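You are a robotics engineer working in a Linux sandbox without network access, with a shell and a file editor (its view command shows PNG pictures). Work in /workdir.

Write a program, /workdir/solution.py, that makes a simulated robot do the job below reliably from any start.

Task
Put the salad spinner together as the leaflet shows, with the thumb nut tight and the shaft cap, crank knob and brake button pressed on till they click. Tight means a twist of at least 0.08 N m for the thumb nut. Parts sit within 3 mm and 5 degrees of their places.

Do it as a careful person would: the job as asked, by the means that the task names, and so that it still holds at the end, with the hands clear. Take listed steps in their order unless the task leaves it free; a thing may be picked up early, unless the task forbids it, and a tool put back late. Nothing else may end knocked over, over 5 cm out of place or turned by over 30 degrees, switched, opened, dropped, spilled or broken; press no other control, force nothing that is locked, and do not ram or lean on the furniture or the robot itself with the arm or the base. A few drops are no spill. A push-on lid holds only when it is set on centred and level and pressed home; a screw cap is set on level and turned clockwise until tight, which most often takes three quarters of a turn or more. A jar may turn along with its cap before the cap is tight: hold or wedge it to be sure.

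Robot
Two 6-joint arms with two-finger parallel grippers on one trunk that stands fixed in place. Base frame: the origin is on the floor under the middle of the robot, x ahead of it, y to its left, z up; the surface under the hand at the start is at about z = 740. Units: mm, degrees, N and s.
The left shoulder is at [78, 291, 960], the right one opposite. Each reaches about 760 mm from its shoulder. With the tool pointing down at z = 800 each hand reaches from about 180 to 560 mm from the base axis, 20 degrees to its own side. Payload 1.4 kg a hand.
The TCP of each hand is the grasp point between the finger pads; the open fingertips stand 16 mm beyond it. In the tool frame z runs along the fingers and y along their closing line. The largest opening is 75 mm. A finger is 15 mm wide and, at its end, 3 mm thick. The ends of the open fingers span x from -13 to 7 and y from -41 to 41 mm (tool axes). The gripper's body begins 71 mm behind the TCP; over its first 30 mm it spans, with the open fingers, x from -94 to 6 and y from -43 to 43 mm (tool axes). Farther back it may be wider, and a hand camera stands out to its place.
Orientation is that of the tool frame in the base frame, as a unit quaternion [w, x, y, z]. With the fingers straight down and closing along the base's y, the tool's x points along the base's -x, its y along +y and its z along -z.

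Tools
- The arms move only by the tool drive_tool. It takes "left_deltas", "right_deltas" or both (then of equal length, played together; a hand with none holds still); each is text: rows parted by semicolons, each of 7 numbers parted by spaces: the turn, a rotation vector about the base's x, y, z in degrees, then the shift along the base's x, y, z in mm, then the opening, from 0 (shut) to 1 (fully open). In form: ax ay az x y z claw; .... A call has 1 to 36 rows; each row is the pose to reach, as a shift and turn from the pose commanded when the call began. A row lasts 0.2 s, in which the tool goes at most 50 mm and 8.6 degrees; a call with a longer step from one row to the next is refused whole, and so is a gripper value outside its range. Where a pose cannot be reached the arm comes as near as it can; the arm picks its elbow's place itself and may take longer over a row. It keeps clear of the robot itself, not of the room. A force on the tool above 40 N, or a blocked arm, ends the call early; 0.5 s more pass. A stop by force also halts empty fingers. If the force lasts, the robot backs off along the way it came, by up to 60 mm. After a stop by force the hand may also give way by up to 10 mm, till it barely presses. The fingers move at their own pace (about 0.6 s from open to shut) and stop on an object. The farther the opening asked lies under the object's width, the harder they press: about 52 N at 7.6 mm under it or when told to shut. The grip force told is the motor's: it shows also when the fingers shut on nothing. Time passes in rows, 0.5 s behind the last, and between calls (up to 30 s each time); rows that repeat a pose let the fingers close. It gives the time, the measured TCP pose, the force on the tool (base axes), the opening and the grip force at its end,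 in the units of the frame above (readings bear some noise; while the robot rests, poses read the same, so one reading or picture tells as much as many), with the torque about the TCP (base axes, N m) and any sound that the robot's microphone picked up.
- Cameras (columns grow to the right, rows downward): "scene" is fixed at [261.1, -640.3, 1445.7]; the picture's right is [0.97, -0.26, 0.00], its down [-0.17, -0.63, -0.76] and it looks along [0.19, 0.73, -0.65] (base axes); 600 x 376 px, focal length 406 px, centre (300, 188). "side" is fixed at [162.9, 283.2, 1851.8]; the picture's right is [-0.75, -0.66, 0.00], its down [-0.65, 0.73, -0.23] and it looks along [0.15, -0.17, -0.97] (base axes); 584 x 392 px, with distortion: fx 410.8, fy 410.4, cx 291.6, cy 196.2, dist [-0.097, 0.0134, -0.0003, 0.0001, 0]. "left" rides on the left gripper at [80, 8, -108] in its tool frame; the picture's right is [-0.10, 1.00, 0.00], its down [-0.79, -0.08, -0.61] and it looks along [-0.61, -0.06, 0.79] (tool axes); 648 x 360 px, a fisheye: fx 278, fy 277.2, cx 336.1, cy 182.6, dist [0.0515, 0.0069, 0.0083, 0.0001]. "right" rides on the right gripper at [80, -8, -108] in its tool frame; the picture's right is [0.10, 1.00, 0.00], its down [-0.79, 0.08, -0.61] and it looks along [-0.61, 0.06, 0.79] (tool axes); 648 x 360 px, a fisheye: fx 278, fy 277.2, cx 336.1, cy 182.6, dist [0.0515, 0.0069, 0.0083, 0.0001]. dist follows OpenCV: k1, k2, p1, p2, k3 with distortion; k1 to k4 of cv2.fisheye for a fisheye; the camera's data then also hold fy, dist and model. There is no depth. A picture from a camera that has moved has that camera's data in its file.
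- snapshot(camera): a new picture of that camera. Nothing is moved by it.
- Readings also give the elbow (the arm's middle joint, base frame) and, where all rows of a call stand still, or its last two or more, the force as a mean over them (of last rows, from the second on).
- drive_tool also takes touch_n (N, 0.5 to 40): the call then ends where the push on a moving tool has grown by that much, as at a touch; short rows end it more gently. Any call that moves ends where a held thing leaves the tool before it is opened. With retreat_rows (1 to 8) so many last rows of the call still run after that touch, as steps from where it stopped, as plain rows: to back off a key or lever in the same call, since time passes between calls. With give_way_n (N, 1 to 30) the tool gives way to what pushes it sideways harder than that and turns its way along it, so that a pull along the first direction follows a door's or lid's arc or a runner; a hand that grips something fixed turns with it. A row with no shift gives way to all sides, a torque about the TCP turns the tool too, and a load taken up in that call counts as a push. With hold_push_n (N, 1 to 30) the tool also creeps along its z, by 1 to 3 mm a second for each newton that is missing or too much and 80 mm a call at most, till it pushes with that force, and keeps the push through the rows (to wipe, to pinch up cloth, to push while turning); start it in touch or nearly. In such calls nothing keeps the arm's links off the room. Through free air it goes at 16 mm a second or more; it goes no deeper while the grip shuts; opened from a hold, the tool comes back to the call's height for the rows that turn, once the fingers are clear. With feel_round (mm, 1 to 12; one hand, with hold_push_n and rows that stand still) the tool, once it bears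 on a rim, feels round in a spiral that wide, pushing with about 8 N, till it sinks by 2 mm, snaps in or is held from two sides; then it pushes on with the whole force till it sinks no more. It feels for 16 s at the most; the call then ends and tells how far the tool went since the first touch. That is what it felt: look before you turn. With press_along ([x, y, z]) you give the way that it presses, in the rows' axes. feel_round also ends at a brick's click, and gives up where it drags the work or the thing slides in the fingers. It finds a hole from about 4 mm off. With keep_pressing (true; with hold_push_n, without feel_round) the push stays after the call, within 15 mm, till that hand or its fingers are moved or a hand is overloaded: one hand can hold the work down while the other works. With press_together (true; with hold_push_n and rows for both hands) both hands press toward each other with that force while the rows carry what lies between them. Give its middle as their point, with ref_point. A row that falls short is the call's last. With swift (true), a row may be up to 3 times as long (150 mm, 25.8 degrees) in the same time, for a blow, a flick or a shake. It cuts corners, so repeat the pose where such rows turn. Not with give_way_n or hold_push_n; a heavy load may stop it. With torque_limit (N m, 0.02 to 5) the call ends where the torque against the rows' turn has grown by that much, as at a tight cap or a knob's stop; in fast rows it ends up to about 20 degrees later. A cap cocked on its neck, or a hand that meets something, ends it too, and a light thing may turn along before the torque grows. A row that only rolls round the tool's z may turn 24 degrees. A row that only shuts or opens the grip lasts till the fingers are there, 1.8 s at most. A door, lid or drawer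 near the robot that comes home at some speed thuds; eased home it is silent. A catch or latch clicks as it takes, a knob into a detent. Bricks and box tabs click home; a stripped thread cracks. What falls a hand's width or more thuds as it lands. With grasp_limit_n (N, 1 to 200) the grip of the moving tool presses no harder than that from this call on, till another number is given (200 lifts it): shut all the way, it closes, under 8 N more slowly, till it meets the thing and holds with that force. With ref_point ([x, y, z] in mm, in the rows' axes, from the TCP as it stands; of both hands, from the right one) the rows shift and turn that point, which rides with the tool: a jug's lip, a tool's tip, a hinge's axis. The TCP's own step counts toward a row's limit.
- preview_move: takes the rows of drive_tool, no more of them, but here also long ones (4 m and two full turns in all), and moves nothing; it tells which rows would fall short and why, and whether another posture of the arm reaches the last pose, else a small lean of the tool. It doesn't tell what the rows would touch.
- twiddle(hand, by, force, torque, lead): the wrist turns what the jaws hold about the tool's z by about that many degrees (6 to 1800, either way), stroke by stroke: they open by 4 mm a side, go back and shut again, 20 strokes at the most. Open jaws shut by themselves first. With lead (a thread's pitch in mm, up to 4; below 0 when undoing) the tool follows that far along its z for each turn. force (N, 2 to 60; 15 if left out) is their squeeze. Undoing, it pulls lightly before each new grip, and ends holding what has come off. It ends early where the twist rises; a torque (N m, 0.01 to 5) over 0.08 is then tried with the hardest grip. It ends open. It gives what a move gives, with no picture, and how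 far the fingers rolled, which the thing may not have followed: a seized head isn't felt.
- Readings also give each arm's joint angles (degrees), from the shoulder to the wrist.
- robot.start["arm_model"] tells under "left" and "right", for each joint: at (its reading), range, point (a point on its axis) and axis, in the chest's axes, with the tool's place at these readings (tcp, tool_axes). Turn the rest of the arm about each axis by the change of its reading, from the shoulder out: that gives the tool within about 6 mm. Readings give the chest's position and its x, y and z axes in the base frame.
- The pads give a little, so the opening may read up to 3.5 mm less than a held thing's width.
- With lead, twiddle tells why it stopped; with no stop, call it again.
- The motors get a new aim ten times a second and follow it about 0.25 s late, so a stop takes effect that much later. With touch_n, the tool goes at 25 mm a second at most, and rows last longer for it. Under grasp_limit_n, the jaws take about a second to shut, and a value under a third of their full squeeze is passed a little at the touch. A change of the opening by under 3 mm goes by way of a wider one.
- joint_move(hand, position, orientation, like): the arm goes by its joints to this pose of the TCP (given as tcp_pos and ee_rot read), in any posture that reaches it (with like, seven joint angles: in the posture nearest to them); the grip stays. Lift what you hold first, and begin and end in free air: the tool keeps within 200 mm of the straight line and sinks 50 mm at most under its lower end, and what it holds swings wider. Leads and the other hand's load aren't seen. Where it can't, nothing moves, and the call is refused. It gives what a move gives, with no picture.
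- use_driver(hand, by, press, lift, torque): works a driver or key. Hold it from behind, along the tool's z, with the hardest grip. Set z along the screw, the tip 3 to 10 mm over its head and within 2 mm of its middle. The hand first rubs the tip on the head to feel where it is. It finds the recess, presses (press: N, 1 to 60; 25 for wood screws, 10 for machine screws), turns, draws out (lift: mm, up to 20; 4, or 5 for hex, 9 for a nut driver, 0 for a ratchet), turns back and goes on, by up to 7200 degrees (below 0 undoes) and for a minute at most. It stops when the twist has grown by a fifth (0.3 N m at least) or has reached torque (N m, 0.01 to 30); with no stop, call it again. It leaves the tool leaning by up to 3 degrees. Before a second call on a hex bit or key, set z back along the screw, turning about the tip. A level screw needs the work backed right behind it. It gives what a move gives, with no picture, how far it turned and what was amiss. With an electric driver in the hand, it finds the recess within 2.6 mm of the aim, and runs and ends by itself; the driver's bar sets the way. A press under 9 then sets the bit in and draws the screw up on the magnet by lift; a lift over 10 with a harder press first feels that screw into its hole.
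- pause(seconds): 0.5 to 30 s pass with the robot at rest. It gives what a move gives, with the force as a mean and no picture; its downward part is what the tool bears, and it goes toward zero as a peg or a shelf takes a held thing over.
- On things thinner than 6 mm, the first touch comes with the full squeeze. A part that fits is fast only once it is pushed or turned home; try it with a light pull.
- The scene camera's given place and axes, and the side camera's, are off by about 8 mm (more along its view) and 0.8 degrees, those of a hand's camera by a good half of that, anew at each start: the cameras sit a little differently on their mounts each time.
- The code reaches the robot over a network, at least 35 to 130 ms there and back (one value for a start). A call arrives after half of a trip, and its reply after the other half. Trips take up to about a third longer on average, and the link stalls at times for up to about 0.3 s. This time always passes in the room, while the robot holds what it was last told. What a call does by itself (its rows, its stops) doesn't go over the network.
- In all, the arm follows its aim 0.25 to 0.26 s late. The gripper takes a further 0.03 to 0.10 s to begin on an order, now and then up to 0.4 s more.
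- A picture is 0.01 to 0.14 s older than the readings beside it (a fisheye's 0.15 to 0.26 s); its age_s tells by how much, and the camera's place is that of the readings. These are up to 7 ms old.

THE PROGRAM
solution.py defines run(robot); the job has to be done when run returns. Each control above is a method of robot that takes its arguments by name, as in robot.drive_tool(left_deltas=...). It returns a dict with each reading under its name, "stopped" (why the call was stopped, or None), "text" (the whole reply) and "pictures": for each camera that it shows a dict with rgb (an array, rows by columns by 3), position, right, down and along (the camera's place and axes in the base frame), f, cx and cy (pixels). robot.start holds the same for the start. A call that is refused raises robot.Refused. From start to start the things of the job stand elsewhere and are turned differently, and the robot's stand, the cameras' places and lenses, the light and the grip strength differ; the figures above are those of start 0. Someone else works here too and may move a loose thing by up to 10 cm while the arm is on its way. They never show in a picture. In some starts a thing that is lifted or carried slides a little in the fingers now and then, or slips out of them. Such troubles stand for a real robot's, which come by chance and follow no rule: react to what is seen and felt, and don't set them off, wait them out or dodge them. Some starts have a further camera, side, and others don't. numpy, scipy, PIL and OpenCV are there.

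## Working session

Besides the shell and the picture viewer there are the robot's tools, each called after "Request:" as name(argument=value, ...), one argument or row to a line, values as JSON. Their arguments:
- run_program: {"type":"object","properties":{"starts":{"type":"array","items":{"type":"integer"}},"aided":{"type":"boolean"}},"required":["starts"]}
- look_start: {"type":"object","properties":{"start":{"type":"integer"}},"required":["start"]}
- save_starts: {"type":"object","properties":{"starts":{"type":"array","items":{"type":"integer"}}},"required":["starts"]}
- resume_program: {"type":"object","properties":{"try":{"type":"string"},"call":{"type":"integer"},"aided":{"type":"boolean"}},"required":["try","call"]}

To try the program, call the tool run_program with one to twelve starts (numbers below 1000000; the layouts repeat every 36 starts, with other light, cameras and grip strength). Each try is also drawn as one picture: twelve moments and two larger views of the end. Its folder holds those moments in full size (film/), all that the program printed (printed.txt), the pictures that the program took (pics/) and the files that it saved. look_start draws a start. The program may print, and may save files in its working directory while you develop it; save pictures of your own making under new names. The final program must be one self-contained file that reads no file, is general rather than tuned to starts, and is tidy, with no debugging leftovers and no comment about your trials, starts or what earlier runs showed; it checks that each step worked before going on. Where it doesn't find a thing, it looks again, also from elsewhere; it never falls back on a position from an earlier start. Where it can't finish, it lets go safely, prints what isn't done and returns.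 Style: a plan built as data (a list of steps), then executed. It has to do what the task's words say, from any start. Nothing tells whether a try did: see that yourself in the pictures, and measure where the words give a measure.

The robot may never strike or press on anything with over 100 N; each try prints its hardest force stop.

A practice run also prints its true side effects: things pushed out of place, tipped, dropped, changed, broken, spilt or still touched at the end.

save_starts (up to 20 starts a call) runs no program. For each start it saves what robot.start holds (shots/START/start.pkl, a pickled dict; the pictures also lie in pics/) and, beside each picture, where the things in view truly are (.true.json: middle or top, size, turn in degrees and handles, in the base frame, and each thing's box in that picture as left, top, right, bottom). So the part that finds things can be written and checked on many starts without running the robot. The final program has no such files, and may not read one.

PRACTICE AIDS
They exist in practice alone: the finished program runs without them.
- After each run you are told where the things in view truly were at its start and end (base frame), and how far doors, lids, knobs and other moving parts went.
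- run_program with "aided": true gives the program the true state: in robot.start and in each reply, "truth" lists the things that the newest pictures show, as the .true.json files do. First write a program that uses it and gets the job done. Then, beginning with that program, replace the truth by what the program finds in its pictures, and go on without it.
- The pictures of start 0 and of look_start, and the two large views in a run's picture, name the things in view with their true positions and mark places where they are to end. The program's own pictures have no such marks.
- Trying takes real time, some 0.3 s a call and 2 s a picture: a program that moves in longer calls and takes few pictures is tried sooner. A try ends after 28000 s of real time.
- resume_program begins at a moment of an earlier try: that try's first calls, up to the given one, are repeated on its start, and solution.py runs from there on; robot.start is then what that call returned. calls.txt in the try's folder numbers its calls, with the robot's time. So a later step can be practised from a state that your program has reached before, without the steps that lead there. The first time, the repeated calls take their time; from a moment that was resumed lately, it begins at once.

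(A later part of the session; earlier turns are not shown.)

```bash
cd /workdir; wc -l src/*.py; cat lg.sh mk.sh
```

```text
    78 src/base0.py
    11 src/cal0.py
   146 src/dev.py
    31 src/e1.py
    20 src/e10.py
    21 src/e11.py
    25 src/e12.py
    22 src/e13.py
    40 src/e14.py
    34 src/e2.py
    30 src/e3.py
    79 src/e4.py
    19 src/e5.py
    21 src/e6.py
    14 src/e7.py
    16 src/e8.py
    24 src/e9.py
   185 src/p1_geom.py
   203 src/p2_shapes.py
   311 src/p3_vision.py
   364 src/p4_world.py
   190 src/p5_arms.py
   329 src/p6_plan.py
   663 src/p7_task.py
    33 src/vis0.py
  2909 total
#!/bin/bash
# ./lg.sh RUN [grep -v pattern]
f=$(ls -d /workdir/runs/$1* | head -1)/log.txt
grep -Ev "${2:-^$}" $f | sed -E 's/ f:[0-9.]+\/[0-9]+//g; s/  +/ /g; s/\[ /[/g; s/array//g' | cut -c1-${3:-230}
#!/bin/bash
# ./mk.sh final | ./mk.sh "python lines"
cd /workdir
if [ "$1" = final ]; then cat src/p*.py > solution.py; else cat src/p*.py src/dev.py > solution.py; echo "$1" >> solution.py; fi
python3 -m py_compile solution.py && wc -l solution.py
```

```bash
cd /workdir; cat src/p7*.py
```

```text
# ---------------------------------------------------------------- the job

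@dataclass(frozen=True)
class Step:
    """A part goes to a seat on its host. It first touches entry mm above that and waits at hover mm."""
    part: str
    host: str
    seat: tuple
    entry: float
    hover: float
    finish: str

    @property
    def distance(self):
        """From how far to look at it."""
        return 260 if self.part in LARGE else 200


PLAN = [
    Step('basket', 'bowl', (0, 0, 8.4), 12, 45, 'set'),
    Step('disc', 'bowl', (0, 0, 77), 7, 28, 'set'),
    Step('lid', 'bowl', (0, 0, 87), 8, 42, 'set'),
    Step('gear', 'disc', (0, 0, 21.5), 20.5, 28, 'key'),
    Step('cap', 'disc', (0, 0, 34), 8, 16, 'click'),
    Step('wheel', 'lid', (*STUD, 12), 31, 39, 'mesh'),
    Step('nut', 'lid', (*STUD, 33), 10, 18, 'screw'),
    Step('knob', 'wheel', (*CRANK_PIN, 11), 13, 21, 'click'),
    Step('button', 'lid', (*PEG, 11.2), 8, 16, 'click'),
]
ATTEMPTS = 12
ON_PIN = 7  # mm; a part that is down and no farther than this from its seat cannot stand beside its pin
CLICK_FORCES, CLICK_SHARES = (14, 19, 26), (.2, .4, .6, .8, 1, 1, 1, 1, .75, .5, .3, .15, .06)
TURNING = Site((0, 0, 10), 24, 26, room=11, brush=1)
TWISTS = [(6, .2), (9, .25)]  # push and torque limit: to run the nut down, and to tighten it
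PARK = (200, 500, 1000, 50, 0)
SURVEYS = [[(250, 380, 980, 10, 0), (350, 420, 980, -40, 10), (470, 260, 960, -10, 25), (380, 120, 985, 30, 8),
            (340, 50, 980, -40, 18)],
           [(330, 480, 990, 30, 10), (400, 330, 1000, 0, 15), (260, 200, 980, -25, 0), (430, 60, 980, -20, 30)]]


def stand(side, x, y, z, yaw, pitch):
    way = 1 if side == 'left' else -1
    return pose((x, y * way, z), tool_axes(yaw * way, pitch))


class Moved(Trouble):
    """The seat has left its place."""

    def __init__(self):
        super().__init__('the seat is not where it was')


class Builder:
    """Carries out the plan."""

    def __init__(self, robot):
        self.world, readings = World(), dict(robot.start)
        self.arms = [Arm(robot, self.world, side, readings) for side in SIDES]
        self.first_pictures, self.surveys, self.taken_from = robot.start['pictures'], cycle(SURVEYS), None
        self.unsure, self.close_ups, self.tried, self.decoys = set(SMALL), {}, [], []
        self.parked, self.missed = set(), set()

    # -------- moving and looking

    def other(self, arm):
        return self.arms[arm is self.arms[0]]

    def free_arms(self):
        return [arm for arm in self.arms if not arm.held]

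    def frame(self, name):
        body = self.world.bodies[name]
        return self.arms[SIDES.index(body.carrier)].tool @ body.rest if body.carrier in SIDES else self.world.frame(name)

    def travel(self, arm, goal, opening=FULL_OPENING, alone=True):
        if alone:
            self.park(self.other(arm))
        self.parked.discard(arm)
        load = carry(self.world.bodies[arm.held].rest, SKIN[arm.held]) if arm.held else np.zeros((0, 3))
        opening = 0 if arm.held else opening
        path = Room(arm, self.other(arm)).route(goal, max(arm.width, opening), load)
        arm.opening, arm.trim = opening, np.zeros(6)
        arm.follow(path, TRAVEL_PACE)

    def park(self, arm):
        if arm not in self.parked:
            self.travel(arm, stand(arm.side, *PARK), alone=False)
            self.parked.add(arm)

    def picture(self, arm, data=None):
        data = data or arm.call('snapshot', camera=arm.side)['pictures'][arm.side]
        stances = self.world.note({a.side: Stance(a.side, a.chain, a.read, a.width) for a in self.arms})
        return Picture(data, arm.side, stances, arm.mount, self.world.gains[arm.side])

    def survey(self):
        pictures = []
        for arm, place in product(self.free_arms(), next(self.surveys)):
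            self.travel(arm, stand(arm.side, *place))
            pictures.append(self.picture(arm))
        return pictures

    def get_bearings(self):
        world, pictures = self.world, [self.picture(arm, self.first_pictures[arm.side]) for arm in self.arms]
        for _ in range(3):
            pictures += self.survey()
            before = world.belief.copy()
            try:
                fit = world.calibrate(pictures)
                break
            except Trouble:
                world.belief, world.bodies, pictures = before, {}, pictures[-10:]
        else:
            raise Trouble('the large parts were not found')
        self.unsure |= {name for name, least in zip(LARGE, (.72, .72, .55, .55)) if fit.share(name) < least}
        for name in SMALL:
            score, foot = world.search(name, pictures)[0]
            if score > .3:
                fit = world.choose(name, pictures, world.rests(name, foot)[:1], reach=6)[0]
                world.put(name, world.frame(name) @ nudge(fit.belief[name]), [3, 3, .3, .3, .3, 0])

    def glance(self, point, distance, earlier=(), elevation=55, along=0 * Z):
        """A picture of a point from the arm that gets the best view of it."""
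        eyes = [self.world.sight(picture).eye for picture in earlier]
        views = [(*Room(arm).view(point, distance, elevation, eyes, along), arm) for arm in self.free_arms()]
        cost, goal, arm = min(views, key=lambda view: view[0] + 3 * (view[2] in self.parked))
        if not np.isfinite(cost):
            raise Trouble('there is no room for a look')
        self.travel(arm, goal)
        return self.picture(arm)

    def watch(self, arm, point, distance, ahead):
        """Brings the other arm where it sees a point from the side; returns the arms that see it."""
        watcher = self.other(arm)
        cost, goal = Room(watcher, arm, ahead=ahead).view(point, distance, 30, [carry(arm.tool, EYE)])
        if np.isfinite(cost):
            try:
                self.travel(watcher, goal, alone=False)
                return [arm, watcher]
            except Trouble:
                self.park(watcher)
        return [arm]

    def update(self, pictures, without=(), doubted=None):
        """Fits what is known to new pictures. Things that have left their places are sought nearby."""
        world = self.world
        names = [name for name in world.bodies if name not in without and not {name, world.root(name)} & self.unsure]
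        fingers = [(arm.side, way) for arm in self.arms for way in FINGERS if not arm.held]
        guesses = [(doubted, np.r_[shift, 0, 0, 0]) for shift in ring(3, 4)] if doubted else []
        if 'lid' in names and world.root('lid') == 'bowl' and world.belief.spread('lid')[5] > 1.8:
            guesses += [('lid', np.r_[np.zeros(5), yaw]) for yaw in (-14, -7, 7, 14)]
        guesses += [guess for name in TOOTHED if name in names and world.belief.spread(name)[5] > 4
                    for guess in phases(name)]
        fit = world.fit(pictures, names + fingers, guesses=guesses)
        if fit.evidence(*names) > 60 and fit.share(*names) < .6:
            wide = world.refit(pictures, names + fingers)
            fit = wide if wide.share(*names) > fit.share(*names) + .1 else fit
        gone = [name for name in names if name in COLOUR
                and fit.refutes(world.group(name), name in LARGE, .13 if name in self.missed else .22)]
        self.missed.update(gone)
        if gone:
            fit = world.fit(pictures, [name for name in names if world.root(name) not in gone] + fingers)
        world.accept(fit)
        for name in gone:
            self.unsure.add(name)
            self.seek(self.top() if name == 'bowl' else name, pictures)
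        return fit

    def need_bowl(self):
        if 'bowl' in self.unsure:
            raise Moved

    def top(self):
        """The uppermost large part of what has been built."""
        return next(name for name in LARGE if self.world.root(name) == 'bowl')

    def seek(self, name, pictures, anywhere=False):
        """Looks for a thing round its last place, and takes note if it has moved. Tells whether it was seen."""
        world = self.world
        known = name in world.bodies
        found = world.search(name, pictures, None if anywhere or not known else world.middle(name))
        score, foot = next(((score, foot) for score, foot in found
                            if all(norm(foot - decoy) > 20 for decoy in self.decoys)), (0, None))
        if score < {'bowl': .2}.get(name, .3 if name in LARGE else .45):
            return False
        root, way = (world.root(name), norm((foot - world.middle(name))[:2])) if known else (name, np.inf)
        if way > 4 + SHAPES[name].radius / (1.8 if name == 'basket' else 2.5):
            world.put(root, pose(foot, world.frame(root)[:3, :3] if root == 'bowl' else np.eye(3)), [8, 8, .3, .2, .2, 0])
            self.unsure.add(root)
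        if way > 20 + SHAPES[name].radius / 2.5:
            self.close_ups[root] = []
        return True

    def locate(self, name):
        """Looks at a loose part, or at what has been built, from several sides until its pose is certain."""
        world, self.close_ups[name] = self.world, []
        seen = self.top() if name == 'bowl' else name
        self.unsure.add(name)
        distance, misses, recent = 240 if name in LARGE else 175, 0, []
        try:
            for _ in range(9):
                if name not in world.bodies or misses > 1:
                    pictures, misses = self.survey(), 0
                    self.update(pictures)
                    if not self.seek(seen, pictures, anywhere=True):
                        break
                picture = self.glance(world.middle(seen), 290 if misses else distance, self.close_ups[name] or recent)
                self.update([picture])
                recent = recent[-2:] + [picture]
                if not (self.seek(seen, recent) or self.seek(seen, [picture])):
                    misses += 1
                    continue
                pictures = self.close_ups[name] = self.close_ups[name][-2:] + [picture]
                if len(pictures) > 1 and self.identify(name, seen, pictures):
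                    self.unsure.discard(name)
                    return self.make_sure(name, pictures)
                misses += len(pictures) > 2
        finally:
            self.decoys = []
        raise Trouble(f'the {name} was not found')

    def make_sure(self, name, pictures):
        """Looks from further sides until the wheel's pin, or which end of a part has the hole, is plain to see."""
        world = self.world
        while world.root(name) not in self.unsure and not self.tell_ends(name, pictures) and len(pictures) < 5:
            axis = world.frame(name)[:3, 2]
            elevation = 75 if abs(axis[2]) > .5 else 40
            pictures = self.close_ups[name] = pictures + [self.glance(world.middle(name), 165, pictures, elevation, axis)]
            world.belief.loosen(name, 5 * np.eye(6)[5] * (name == 'wheel'))
            self.update(pictures[-1:])

    def identify(self, name, seen, pictures):
        """Works out how a thing lies; tells whether the pictures leave no doubt."""
        world, before = self.world, self.world.bodies[name]
        foot = world.search(seen, pictures, world.middle(seen), 40)[0][1]
        places = [foot, *(foot + ring(22, 4) if seen == 'basket' else ())]
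        if name in LARGE:
            places.append(np.r_[before.rest[:2, 3], foot[2]])
        if name == 'bowl':
            options = [(pose(place, before.rest[:3, :3]), [10, 10, .3, .2, .2, 0], 0) for place in places]
            if seen == 'lid':
                world.bodies[name] = Body(None, options[0][0])
                world.turn_to('lid', world.find_handle(pictures, world.frame('lid')))
                world.belief.loosen('lid', 8 * np.eye(6)[5])
        else:
            options = [option for place in places for option in world.rests(name, place)]
            if name == 'lid':
                options = [(world.find_handle(pictures, rest), *others) for rest, *others in options]
        fit, lead = world.choose(name, pictures, options, reach=24 if name in LARGE else 10, along={seen} - {name})
        if fit.share(seen) < (.35 if name in LARGE else .45) or (lead < .08 and len(pictures) < 3):
            world.bodies[name] = before
            self.decoys += [foot] if name in SMALL and fit.share(seen) < .3 else []
            return False
        world.accept(fit)
        return True

    def tell_ends(self, name, pictures, habit=0):
        """Settles what the outline leaves open: the wheel's turn, or which end is the top. Tells whether it is plain."""
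        world = self.world
        if name == 'wheel':
            return world.find_pin(pictures, habit) >= 3.5
        if name == 'gear' and world.frame(name)[:3, 2] @ [-.3, 0, 1] < 0:
            world.turn_over(name)
        return name not in HOLE or world.find_hole(name, pictures) >= .8

    # -------- taking and setting down

    def goals(self, step):
        """The poses in which a part may end, and what speaks against each."""
        yaws = np.arange(0, 360, 15) + 7
        goals = self.world.frame(step.host) @ pose(step.seat, about(Z, yaws))
        spots = {'lid': ((STUD, 1), (PEG, .3)), 'wheel': ((CRANK_PIN, .3),)}.get(step.part, ())
        costs = np.zeros(len(goals))
        for spot, weight in spots:
            stretch = np.min([norm((carry(goals, [[*spot, 0]])[:, 0] - arm.chain.base)[:, :2]) for arm in self.arms], 0)
            costs += weight * (np.maximum(stretch - 470, 0) / 32) ** 2
        return goals, costs - costs.min()

    def choose_move(self, step):
        """The next move for a part, and whether it ends on the seat."""
        planner, frame = Planner(self.arms, step.part, self.tried), self.world.frame(step.part)
        goals, costs = self.goals(step)
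        direct = planner.direct(frame, goals, costs, step.hover)
        if direct and direct.cost < 22:
            return direct, True
        detour = planner.by_way_of(frame, goals, costs, step.hover)
        if direct and (not detour or direct.cost < detour.cost + 4):
            return direct, True
        if not detour:
            raise Trouble(f'the {step.part} cannot be gripped')
        return detour, False

    def aim_anew(self, step):
        """The best way to the seat with the part as it is held."""
        last, (goals, costs) = self.tried[-1], self.goals(step)
        grasps = np.array([inverse(self.world.bodies[step.part].rest)] * len(goals))
        move = Room(last.arm).best(last.site, costs, grasps, goals, (0, step.hover), 0)
        if not move:
            raise Trouble(f'the {step.part} has to be taken another way')
        return move

    def take(self, name, move):
        world, arm, site = self.world, move.arm, move.site
        self.tried.append(move)
        planned = world.frame(name)
        skin, spot = carry(planned, SKIN[name]), carry(planned, site.point)
        lift = skin[norm((skin - spot)[:, :2]) < 45, 2].max() + 14 - spot[2]
        self.travel(arm, shifted(planned @ move.grasp, Z * lift), site.width + site.room)
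        world.belief.loosen(name, [1, 1, .2, 0, 0, 0])
< truncated lines 309-373 >
...ng(seat[:3, 0]), pitch)))
        return seat

    def above_seat(self, step):
        return (self.frame(step.part) - self.seat(step))[2, 3]

    def beside_seat(self, step):
        return norm((self.frame(step.part) - self.seat(step))[:2, 3])

    def jostled(self):
        """Allows for what a touch may have done to the things built so far."""
        for name, spread in (('bowl', [1, 1, 0, 0, 0, 0]), ('lid', [.2, .2, .1, .1, .1, 2]),
                             ('gear', [0, 0, 0, 0, 0, 5]), ('wheel', [0, 0, 0, 0, 0, 5])):
            if name in self.world.bodies and self.world.root(name) == 'bowl':
                self.world.belief.loosen(name, spread)

    def see_in_hand(self, step, pictures):
        """Finds the held part and its host in pictures."""
        world, name = self.world, step.part
        self.update(pictures, [name])
        self.need_bowl()
        if step.host == 'wheel':
            world.find_pin(pictures, 2.5)
        world.belief.loosen(name, [.4, .4, .4, .7, .7, min(SHAPES[name].period, 2)])
        fit = world.fit(pictures, [name])
        if fit.share(name) < .47:
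            body, changes = world.bodies[name], [(0, 0 * Z), *product((-12, 12, -25, 25), [0 * Z])]
            changes += product([0], (-5 * X, 5 * X, -5 * Z, 5 * Z))
            options = [(shifted(spun(body.rest, np.array(self.tried[-1].site.tip), about(Y, swing)), slide),
                        [3, 3, 3, *[5 if swing else 3] * 2, SHAPES[name].twist], .08 * bool(swing))
                       for swing, slide in changes]
            options.append((body.rest, world.belief.spread(name), -.08))
            fit = world.choose(name, pictures, options, body.carrier)[0]
        if fit.share(name) < .3:
            raise Trouble(f'the {name} does not sit in the hand as it should')
        world.accept(fit)

    def approach(self, step, move):
        """Brings the held part over its seat, higher than all that is built; returns the arms that see it."""
        world, arm = self.world, move.arm
        seated = move.goal @ inverse(world.bodies[step.part].rest)
        top = max(carry(world.frame(name), SKIN[name])[:, 2].max() for name in world.group('bowl'))
        path = Room(arm).climb(shifted(seated, Z * step.hover), seated[2, 3] + top + 20 - move.goal[2, 3])
        self.travel(arm, arm.tool_at(path[-1]))
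        point = np.r_[move.goal[:2, 3], max(move.goal[2, 3] + step.hover, BOARD_TOP + 100)]
        return self.watch(arm, point, step.distance, [path[0]])

    def line_up(self, step, move, eyes):
        """Brings the held part right over its seat; returns the tool's pose there."""
        arm, tolerance = move.arm, 1. if step.finish == 'set' else .55
        for again in range(5):
            self.see_in_hand(step, [self.picture(eye) for eye in eyes])
            if norm((self.seat(step) - move.goal)[:2, 3]) > 16:
                raise Moved
            target = shifted(self.seat(step), Z * step.hover) @ inverse(self.world.bodies[step.part].rest)
            miss = self.beside_seat(step)
            skew = norm(turn_of(target[:3, :3] @ arm.tool[:3, :3].T))
            if again and miss < tolerance and skew < 1.5:
                break
            way = shifted(target, np.outer((0, -step.hover), Z))
            if Room(arm).clearances(way, arm.joints_for(way), arm.held_width + RELEASE_ROOM).min() < 0:
                raise Trouble(f'the {step.part} has turned in the hand')
            arm.settle(target, tolerance)
            if again and miss < 2 and skew < 3:
                break
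        return target

    def has_clicked(self, step):
        return step.finish == 'click' and step.part in self.world.clicked

    def sink(self, arm, step, hover):
        """Lowers the part until it bears, turning it to and fro where it stands on a key or on teeth."""
        free = step.hover - step.entry - 2
        arm.glide(shifted(hover, -Z * free), -free)
        self.jostled()
        arm.press(3, rows=8 + round(step.entry / 3))
        for sweep in {'key': (35, -70, 70, -70), 'mesh': (6, -12, 12, -12)}.get(step.finish, ()):
            if self.above_seat(step) > 3 and self.beside_seat(step) < ON_PIN:
                arm.press(3, path=arm.swing(self.frame(step.part)[:3, 3], sweep))
        highest = step.entry - 2 if step.finish in ('click', 'screw') else 3
        down = -5 < self.above_seat(step) < highest and self.beside_seat(step) < ON_PIN
        arm.relax()
        if step.finish == 'click':
            down = self.has_clicked(step) or (down and self.click(arm, step))
        if not down:
            arm.rise(step.hover - self.above_seat(step))
        return down

    def click(self, arm, step):
        """Presses ever harder until the part has clicked."""
        for force in CLICK_FORCES:
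            arm.bear_down(force, CLICK_SHARES)
            if self.has_clicked(step) or self.beside_seat(step) > ON_PIN:
                break
        return self.has_clicked(step)

    def mount(self, step, move):
        arm, eyes = move.arm, self.approach(step, move)
        if not any(self.sink(arm, step, self.line_up(step, move, eyes)) for _ in range(3)):
            raise Trouble(f'the {step.part} does not go on')
        for _ in range(3):
            arm.set_fingers(arm.held_width + RELEASE_ROOM)
            if step.finish != 'click' or self.has_clicked(step):
                break
            arm.set_fingers(0)
            self.click(arm, step)
        self.let_go(arm, 45, step.host)
        self.check(step, [self.picture(eye) for eye in eyes], 1)

    def check(self, step, pictures, doubt):
        """Finds a part at its seat in pictures. If it sits as it should, it counts with its host from then on."""
        world, name, twist = self.world, step.part, SHAPES[step.part].twist
        self.update(pictures, [name])
        self.need_bowl()
        seat, before = inverse(world.frame(step.host)) @ self.seat(step), world.bodies[name]
        options = [(seat @ pose(Z * lift), [*[1.6 * doubt] * 5, twist], 0) for lift in (0, THREAD_CAUGHT, step.entry)]
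        fit = world.choose(name, pictures, options, step.host, reach=4 * doubt)[0]
        off = inverse(seat) @ world.bodies[name].rest @ nudge(fit.belief[name])
        if step.finish == 'click':
            seated = self.has_clicked(step) and not fit.refutes([name], False)
        else:
            seated = (fit.share(name) > .3 and norm(off[:2, 3]) < (2.5 if name in LARGE else ON_PIN)
                      and off[2, 3] < (THREAD_CAUGHT + 1.8 if step.finish == 'screw' else 2.2) and tilt_of(off[:3, 2]) < 4)
        if seated:
            world.accept(fit)
            world.put(name, seat @ pose(off[:3, 3] * Z * (step.finish == 'screw'), about(Z, heading(off[:3, 0]))),
                      [.5, .5, .5 if step.finish == 'screw' else .12, .2, .2, twist / 5], step.host)
            self.unsure.discard(name)
        elif doubt == 1:
            world.bodies[name] = before
        else:
            world.put(name, world.frame(step.host) @ seat @ off, [1, 1, 1, 2, 2, twist / 2])
            world.clicked.discard(name)
            if fit.share(name) > .45:
                self.unsure.discard(name)

    def look_at_seat(self, step):
        """Has a closer look where a part was last known to be at its seat."""
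        world, name, seat = self.world, step.part, self.seat(step)
        if self.carrier(name) == step.host or norm((world.frame(name) - seat)[:2, 3]) < 20 + SHAPES[name].radius / 2:
            world.bodies[name] = Body(step.host, inverse(world.frame(step.host)) @ seat)
            pictures = self.close_ups[name] = [self.glance(seat[:3, 3], step.distance)]
            pictures.append(self.glance(seat[:3, 3], step.distance, pictures))
            if name == 'lid':
                world.turn_to(name, world.find_handle(pictures, world.frame(name)))
            self.check(step, pictures, 6 if name in LARGE else 3)

    def stroke(self, arm, sweep, push, torque):
        """Takes the nut, turns it along a sweep and lets go. Returns the turn, and whether the nut held against it."""
        world = self.world
        nut, lid = world.frame('nut')[:3, 3], world.frame('lid')
        arm.circle(shifted(sweep, nut), 0)
        if norm(arm.tool[:3, 3] - nut - sweep[0, :3, 3]) > 9:
            raise Trouble('the hand does not get to the nut')
        arm.set_fingers(0, grasp_limit_n=TURNING.force)
        if abs(arm.width - TURNING.width) > 4:
            arm.set_fingers(TURNING.width + TURNING.room)
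            self.unsure.add('nut')
            raise Trouble('the fingers missed the nut')
        start = arm.tool
        stopped = arm.press(push, path=arm.swing(nut, -STROKE_STEP * (len(sweep) - 1)), torque_limit=torque)['stopped']
        change = arm.tool @ inverse(start)
        turned = (45 - heading(change[:3, 0])) % 360 - 45
        arm.set_fingers(TURNING.width + TURNING.room)
        world.bodies['lid'].rest = world.bodies['lid'].rest @ pose(axes=about(Z, wrapped(
            heading(carry(change, nut) - lid[:3, 3]) - heading(nut - lid[:3, 3]))))
        self.jostled()
        return turned, bool(stopped) and 'blocked' not in stopped

    def tighten(self, step):
        """Screws the nut down stroke by stroke, until it has reached its seat and twice held against the twist."""
        world, name = self.world, step.part
        seat, nut = self.seat(step), world.frame(name)[:3, 3]
        _, sweep, arm = min(((*Room(arm, without=[name]).strokes(seat, TURNING), arm) for arm in self.arms),
                            key=lambda option: option[0])
        if sweep is None:
            raise Trouble('there is no room to turn the nut')
        door = arm.chain.margin(arm.joints_for(shifted(sweep, nut + 30 * Z))).argmax()
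        self.travel(arm, shifted(sweep[door], nut + 24 * Z), TURNING.width + TURNING.room)
        self.update([self.picture(arm)])
        self.need_bowl()
        nut = world.frame(name)[:3, 3]
        arm.settle(shifted(sweep[door], nut + 24 * Z), 1)
        arm.glide(shifted(sweep[door], nut), -24)
        holds, total = 0, 0
        try:
            while holds < 2:
                lid, nut = world.frame('lid'), world.frame(name)[:3, 3]
                turned, stopped = self.stroke(arm, sweep, *TWISTS[holds])
                total += max(turned, 30)
                drop = min(turned / 360 * THREAD_PITCH, max(self.above_seat(step), 0))
                world.bodies[name].rest = shifted(world.bodies[name].rest, -Z * drop)
                world.belief.loosen(name, [0, 0, .15, 0, 0, 0])
                fit = self.update([self.picture(arm)])
                dragged = wrapped(heading(lid[:3, 0]) - heading(world.frame('lid')[:3, 0]))
                self.need_bowl()
                if total > 10 * 360 or (fit.refutes([name], False) and not stopped):
                    self.unsure.add(name)
                    raise Trouble('the nut does not go down')
                holds = holds + 1 if (stopped or dragged > 4) and self.above_seat(step) < 1.3 else 0
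        finally:
            arm.circle(shifted(sweep, nut if 'bowl' in self.unsure else world.frame(name)[:3, 3]), door)
            arm.rise(45)

    def recover(self):
        """Frees the hands after a mishap."""
        for arm in self.arms:
            arm.aim = None
            if arm.held and arm.held in self.world.clicked:
                self.let_go(arm, 45)
            elif arm.held and arm.width < arm.held_width - 5:
                name, frame = arm.held, self.frame(arm.held)
                arm.held, arm.opening = None, arm.held_width + RELEASE_ROOM
                below = np.r_[frame[:2, 3], self.world.ground(frame[:3, 3], name)]
                self.world.put(name, pose(below, between(frame[:3, 2], Z) @ frame[:3, :3]), [8, 8, 1, 1, 1, 0])
                self.unsure.add(name)
                arm.rise(30)
            elif arm.held:
                if 'bowl' in self.unsure:
                    with suppress(Trouble):
                        self.locate('bowl')
                planner, frame = Planner([arm], arm.held, []), self.frame(arm.held)
                grasp, site = inverse(self.world.bodies[arm.held].rest), self.tried[-1].site
                pitch = np.degrees(np.arctan2(-grasp[2, 0], -grasp[2, 2]))
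                holds = [(planner.rooms[0], site, np.zeros(1), grasp[None], np.array([pitch]))]
                move = cheapest(planner.set_down(holds, spot) for _, spot in planner.free_spots(frame, 5))
                try:
                    self.set_down(arm, move.goal if move else shifted(self.taken_from, Z))
                except NoWay:
                    self.lower(arm)

    def carrier(self, name):
        return self.world.bodies[name].carrier if name in self.world.bodies else None

    def advance(self, step):
        """Takes a step as far as one grasp allows."""
        name = step.part
        if 'bowl' in self.unsure:
            self.locate('bowl')
        if step.host == 'wheel' and self.carrier(name) is None:
            self.make_sure('wheel', [])
        if name in self.unsure and name in self.world.bodies:
            self.look_at_seat(step)
        if name in self.unsure:
            self.locate(name)
        self.need_bowl()
        if self.carrier(name) in SIDES:
            self.mount(step, self.aim_anew(step))
        elif self.carrier(name) is None:
            move, last = self.choose_move(step)
            self.take(name, move)
            if last:
                self.mount(step, move)
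            else:
                self.set_down(move.arm, move.goal)
                self.tried = []

    def carry_out(self, step):
        self.tried, self.missed, upset = [], set(), False
        for _ in range(ATTEMPTS):
            try:
                if upset:
                    self.recover()
                upset = False
                self.advance(step)
                if self.carrier(step.part) == step.host and step.part not in self.unsure:
                    return self.tighten(step) if step.finish == 'screw' else None
            except Trouble as trouble:
                upset = upset or not isinstance(trouble, Moved)
                print(f'{step.part}: {trouble}')
        raise Trouble(f'the {step.part} could not be brought home')

    def clear_hands(self):
        for action in (self.recover, *(partial(act, arm) for act in (self.lower, self.park) for arm in self.arms)):
            try:
                action()
            except Trouble as trouble:
                print(f'While clearing the hands: {trouble}')


def run(robot):
    builder, left = Builder(robot), list(PLAN)
    try:
        builder.get_bearings()
        while left:
            builder.carry_out(left[0])
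            left.pop(0)
        print('The salad spinner is put together.')
    except (Trouble, ArithmeticError, LookupError, ValueError) as trouble:
        print(f'Stopped: {trouble}. Not done:', ', '.join(step.part for step in left))
    builder.clear_hands()
```

```bash
cd /workdir; sed -n 305,378p src/p7*.py; cat src/p5*.py
```

```text
        skin, spot = carry(planned, SKIN[name]), carry(planned, site.point)
        lift = skin[norm((skin - spot)[:, :2]) < 45, 2].max() + 14 - spot[2]
        self.travel(arm, shifted(planned @ move.grasp, Z * lift), site.width + site.room)
        world.belief.loosen(name, [1, 1, .2, 0, 0, 0])
        picture = self.picture(arm)
        share = self.update([picture], doubted=name).share(name)
        if name not in self.unsure and name in SMALL:
            self.tell_ends(name, self.close_ups.get(name, []) + [picture], 2.5)
        if {name, 'bowl'} & self.unsure:
            self.tried.pop()
        if share < .35 or name in self.unsure or norm(turn_of(world.frame(name)[:3, :3] @ planned[:3, :3].T)) > 20:
            self.unsure.add(name)
            raise Trouble(f'the {name} does not lie as it seemed')
        self.need_bowl()
        target = world.frame(name) @ move.grasp
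        arm.settle(shifted(target, Z * lift), 1.2)
        arm.glide(target, -lift)
        if norm((arm.tool - target)[:3, 3]) > 5:
            arm.rise(lift)
            raise Trouble(f'the hand does not get to the {name}')
        arm.set_fingers(0, grasp_limit_n=site.force)
        self.unsure.add(name)
        if not -4.5 < arm.width - site.width < 3:
            arm.set_fingers(site.width + site.room)
            arm.rise(lift)
            raise Trouble(f'the fingers missed the {name}')
        self.taken_from = world.frame(name)
        rest = inverse(arm.tool) @ self.taken_from
        world.put(name, shifted(rest, -Y * carry(rest, site.point)[1]),
                  [.8, .8, .8, 1.5, 1.5, min(SHAPES[name].period, 5)], arm.side)
        arm.held, arm.held_width = name, arm.width
        self.unsure.discard(name)
        arm.rise(lift + 12)

    def let_go(self, arm, lift, host=None):
        name, frame = arm.held, self.frame(arm.held)
        arm.held = None
        self.world.put(name, inverse(self.world.frame(host)) @ frame if host else frame,
                       [2, 2, 2, 3, 3, SHAPES[name].twist / 2], host)
        self.unsure.add(name)
        if not arm.opening:
            arm.set_fingers(arm.held_width + RELEASE_ROOM)
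        arm.rise(lift)

    def set_down(self, arm, goal):
        target = goal @ inverse(self.world.bodies[arm.held].rest)
        self.travel(arm, shifted(target, 24 * Z))
        arm.glide(target, -24)
        self.let_go(arm, 40)

    def lower(self, arm):
        """Sets down what the hand holds, right where it is."""
        while arm.held:
            height = arm.tool[2, 3]
            arm.press(2, rows=30)
            if height - arm.tool[2, 3] < 60:
                self.let_go(arm, 30)

    # -------- mounting

    def seat(self, step):
        """The pose on the seat that is nearest to the part's own."""
        host, axes = self.world.frame(step.host), self.frame(step.part)[:3, :3]
        seat = pose(carry(host, step.seat), between(axes[:, 2], host[:3, 2]) @ axes)
        if step.finish == 'mesh' and self.world.root(step.part) in SIDES:
            gear, pitch = self.world.frame('gear'), SHAPES['wheel'].period
            line = heading(seat[:3, 3] - gear[:3, 3])
            phase = (line - heading(gear[:3, 0])) / SHAPES['gear'].period
            seat = seat @ pose(axes=about(Z, wrapped(line + 180 - (.5 - phase) * pitch - heading(seat[:3, 0]), pitch)))
        return seat

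    def above_seat(self, step):
        return (self.frame(step.part) - self.seat(step))[2, 3]

# ---------------------------------------------------------------- the arms

FULL_OPENING = 75.
LAG = np.array([.18, .45, .3, .2, .2, .2])
PRELOAD = np.array([.9, 1.3, 1.3, 1.1, 1., 1.])
STIFFNESS = np.array([80., 80, 80, 10, 10, 10])  # N m a radian
TRAVEL_PACE, FINE_PACE = 10., 4.5  # degrees a row; faster, the shoulder, the elbow and the wrist overshoot
MOST_BEND = 7.2  # degrees; with a joint much farther from its command, the arm counts as blocked


class Slip(Trouble):
    """A held part has left the fingers."""


class Arm:
    """One arm. Joint angles are as read; tool poses are true ones, by what the world believes."""

    def __init__(self, robot, world, side, readings):
        self.robot, self.world, self.side, self.readings = robot, world, side, readings
        self.chain = Chain(readings['arm_model'][side], readings['chest position'])
        self.aim, self.opening, self.held, self.held_width = self.read, FULL_OPENING, None, 0.
        self.lead, self.trim = np.zeros(6), np.zeros(6)
        camera = readings['pictures'][side]
        axes = Rotation.from_matrix(np.array([camera['right'], camera['down'], camera['along']]).T).as_matrix()
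        self.mount = inverse(self.read) @ pose(camera['position'], axes)

    @property
    def read(self):
        axes = Rotation.from_quat(np.roll(self.readings[self.side + '_ee_rot'], -1)).as_matrix()
        return pose(self.readings[self.side + '_tcp_pos'], axes)

    @property
    def joints(self):
        return self.chain.joints(self.read)

    @property
    def width(self):
        return self.readings[self.side + '_width']

    @property
    def tool(self):
        return self.tool_at(self.joints)

    def errors(self, joints):
        belief, last = self.world.belief, self.world.stances.get(self.side)
        errors = belief[self.side, 'zero'] + belief[self.side, 'sag'] * self.chain.weight_torques(joints)
        if last is None:
            return errors
        return errors + belief[last.stray] * np.exp(-norm(joints - last.joints) / STRAY_RANGE)[..., None]

    def tool_at(self, joints):
        return shifted(self.chain.tool(joints + self.errors(joints)), self.world.belief[self.side, 'base'])

    def joints_for(self, tool, rough=False):
        true = self.chain.joints(shifted(tool, -self.world.belief[self.side, 'base']))
        guess = true - self.world.belief[self.side, 'zero']
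        return guess if rough else true - self.errors(guess)

    def outward(self, place):
        return heading(place - self.chain.base)

    def call(self, control, **arguments):
        try:
            reply = getattr(self.robot, control)(**arguments)
        except self.robot.Refused as refusal:
            raise Trouble(f'the robot refused a move: {refusal}') from None
        self.readings.update(reply)
        for sound in re.findall('snap|click|pop', str(reply.get('heard'))):
            (self.world.clicked.discard if sound == 'pop' else self.world.clicked.add)(self.held)
        if self.held and self.opening == 0 and self.width < self.held_width - 5:
            self.aim = None
            raise Slip(f'the {self.held} slipped out')
        return reply

    def relax(self):
        """Makes the measured pose the commanded one, which takes the load off."""
        read, self.lead, self.trim = self.read, np.zeros(6), np.zeros(6)
        self.call('joint_move', hand=self.side, position=read[:3, 3].tolist(),
                  orientation=np.roll(Rotation.from_matrix(read[:3, :3]).as_quat(), 1).tolist(),
                  like=list(self.readings[self.side + '_joint angles']))
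        self.aim = read

    def drive(self, poses, origin, **options):
        rows = np.c_[turn_of(poses[:, :3, :3] @ origin[:3, :3].T), poses[:, :3, 3] - origin[:3, 3],
                     np.full(len(poses), self.opening / FULL_OPENING)]
        text = ';'.join(' '.join(f'{value:.3f}' for value in row) for row in rows)
        self.aim = None
        return self.call('drive_tool', **{self.side + '_deltas': text}, **options)

    def rows_along(self, start, path, pace):
        """Joint angles to command from a start along a path, with the joints' friction made up for."""
        rows = [start]
        for last, goal in zip([self.joints, *path], path):
            self.lead = np.where(abs(goal - last) > .15, LAG * np.sign(goal - last), self.lead)
            way = goal + self.lead + self.trim - rows[-1]
            tools = self.chain.tool(rows[-1] + np.outer(np.linspace(0, 1, 9), way))
            effort = max(abs(way[:4]).max() / pace, 8 * norm(np.diff(tools[:, :3, 3], axis=0)).max() / 38,
                         8 * norm(turn_of(tools[1:, :3, :3] @ np.swapaxes(tools[:-1, :3, :3], 1, 2))).max() / 8.2)
            easing = .5 * (effort > 2)
            parts = np.linspace(0, 1, int((1 + easing) * effort) + 2)[1:]
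            parts -= easing * np.sin(2 * np.pi * parts) / (2 * np.pi)
            rows += list(rows[-1] + np.outer(parts, way))
        return np.array(rows[1:])

    def follow(self, path, pace=FINE_PACE):
        if self.aim is None:
            self.relax()
        poses = self.chain.tool(self.rows_along(self.chain.joints(self.aim), [*path, path[-1]], pace))
        for part in np.array_split(poses, math.ceil(len(poses) / 16)):
            if self.aim is None:
                self.relax()
            reply = self.drive(part, self.aim)
            short = 'out of reach' in reply['text']
            if reply['stopped'] or (short and norm((self.read - part[-1])[:3, 3]) > 10):
                raise Trouble(f'the {self.side} arm did not get through')
            self.aim = None if short else part[-1]

    def glide(self, target, height):
        """Goes straight up or down by a height to the target, as far as the arm reaches."""
        ways = np.linspace(-height, 0, math.ceil(abs(height) / 12) + 1)[1:]
        path = self.joints_for(shifted(target, np.outer(ways, Z)))
        path = path[np.minimum.accumulate(self.chain.margin(path)) > -2]
        if len(path):
            self.follow(path)

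    def rise(self, height):
        self.glide(shifted(self.tool, Z * height), height)

    def settle(self, target, tolerance):
        """Comes to the target with every joint moving as it would on the way further down."""
        goal = self.joints_for(target)
        if self.chain.margin(goal) < -2:
            raise Trouble(f'the {self.side} arm does not reach')
        sinking = self.joints_for(shifted(target, -Z)) - goal
        backs = np.where(sinking > -.002, 1, -1) * np.maximum(PRELOAD, np.outer(range(6, 40, 2), abs(sinking)))
        back = backs[np.argmax(self.tool_at(goal - backs)[:, 2, 3] > target[2, 3] + 5)]
        for _ in range(6):
            self.follow(goal - np.outer([1, 1, .7, .45, .25, .1, .02, 0], back))
            miss = (self.tool - target)[:3, 3]
            if norm(miss[:2]) < tolerance and abs(miss[2]) < 2:
                return
            self.trim = np.clip(self.trim + .7 * (goal - self.joints), -1.5, 1.5)

    def swing(self, centre, degrees):
        """The joint path that turns the tool about the upright through a point."""
        angles = np.linspace(0, degrees, math.ceil(abs(degrees) / 7.5) + 1)[1:]
        return self.joints_for(spun(self.tool, centre, about(Z, angles)))

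    def circle(self, tools, last):
        """Goes along poses that lie round a part, from the nearest of them to the one named."""
        first = np.argmax(tools[:, :3, 1] @ self.tool[:3, 1])
        self.follow(self.joints_for(tools[np.linspace(first, last, abs(last - first) + 1).round().astype(int)]))

    def bends(self, joints, force):
        """How far the soft joints yield under a push straight down. To spare the wrist, it may lean as the hand does."""
        points, axes, tool = self.chain.links(joints)
        tip, leans = carry(tool, [12 * Z]), np.arange(0, .56, .025)
        pushes = force * (leans[:, None] * unit((tip - points[..., 4:5, :]) * [1, 1, 0]) - Z)
        options = np.degrees(pushes @ np.swapaxes(np.cross(axes, tip - points), -1, -2) / 1000 / STIFFNESS)
        least = (np.maximum(abs(options[..., 3:]).max(-1), MOST_BEND) + leans).argmin(-1)
        bends = np.take_along_axis(options, least[..., None, None], -2)[..., 0, :]
        return bends * np.minimum(1, MOST_BEND / abs(bends).max(-1, keepdims=True))

    def bear_down(self, force, shares):
        """Pushes on what the hand bears on, with one share of a force after the other."""
        if self.aim is None:
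            self.relax()
        joints = self.chain.joints(self.aim)
        poses = self.chain.tool(joints + np.outer(shares, self.bends(joints, force)))
        self.aim = None if self.drive(poses, self.aim)['stopped'] else poses[-1]

    def press(self, force, rows=10, path=None, **options):
        """Creeps down until it pushes with a force, standing still or along a path. A firm push is built up first."""
        lower = self.chain.tool(self.joints_for(shifted(self.tool, -5 * Z)))
        down, start = unit((lower - self.read)[:3, 3]), self.joints + self.lead + self.trim
        course = np.array([start, *([start] * rows if path is None else self.rows_along(start, path, 1.4 * FINE_PACE)[:36])])
        if force > 4:
            self.bear_down(force, (.35, .7, 1))
            course += self.bends(course, force)
        poses = self.chain.tool(course)
        return self.drive(poses[1:], poses[0], hold_push_n=force, press_along=down.tolist(), **options)

    def set_fingers(self, opening, **options):
        if self.aim is None:
            self.relax()
        aim, self.opening = self.aim, min(opening, FULL_OPENING)
        self.drive(aim[None], aim, **options)
        self.aim = aim
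```

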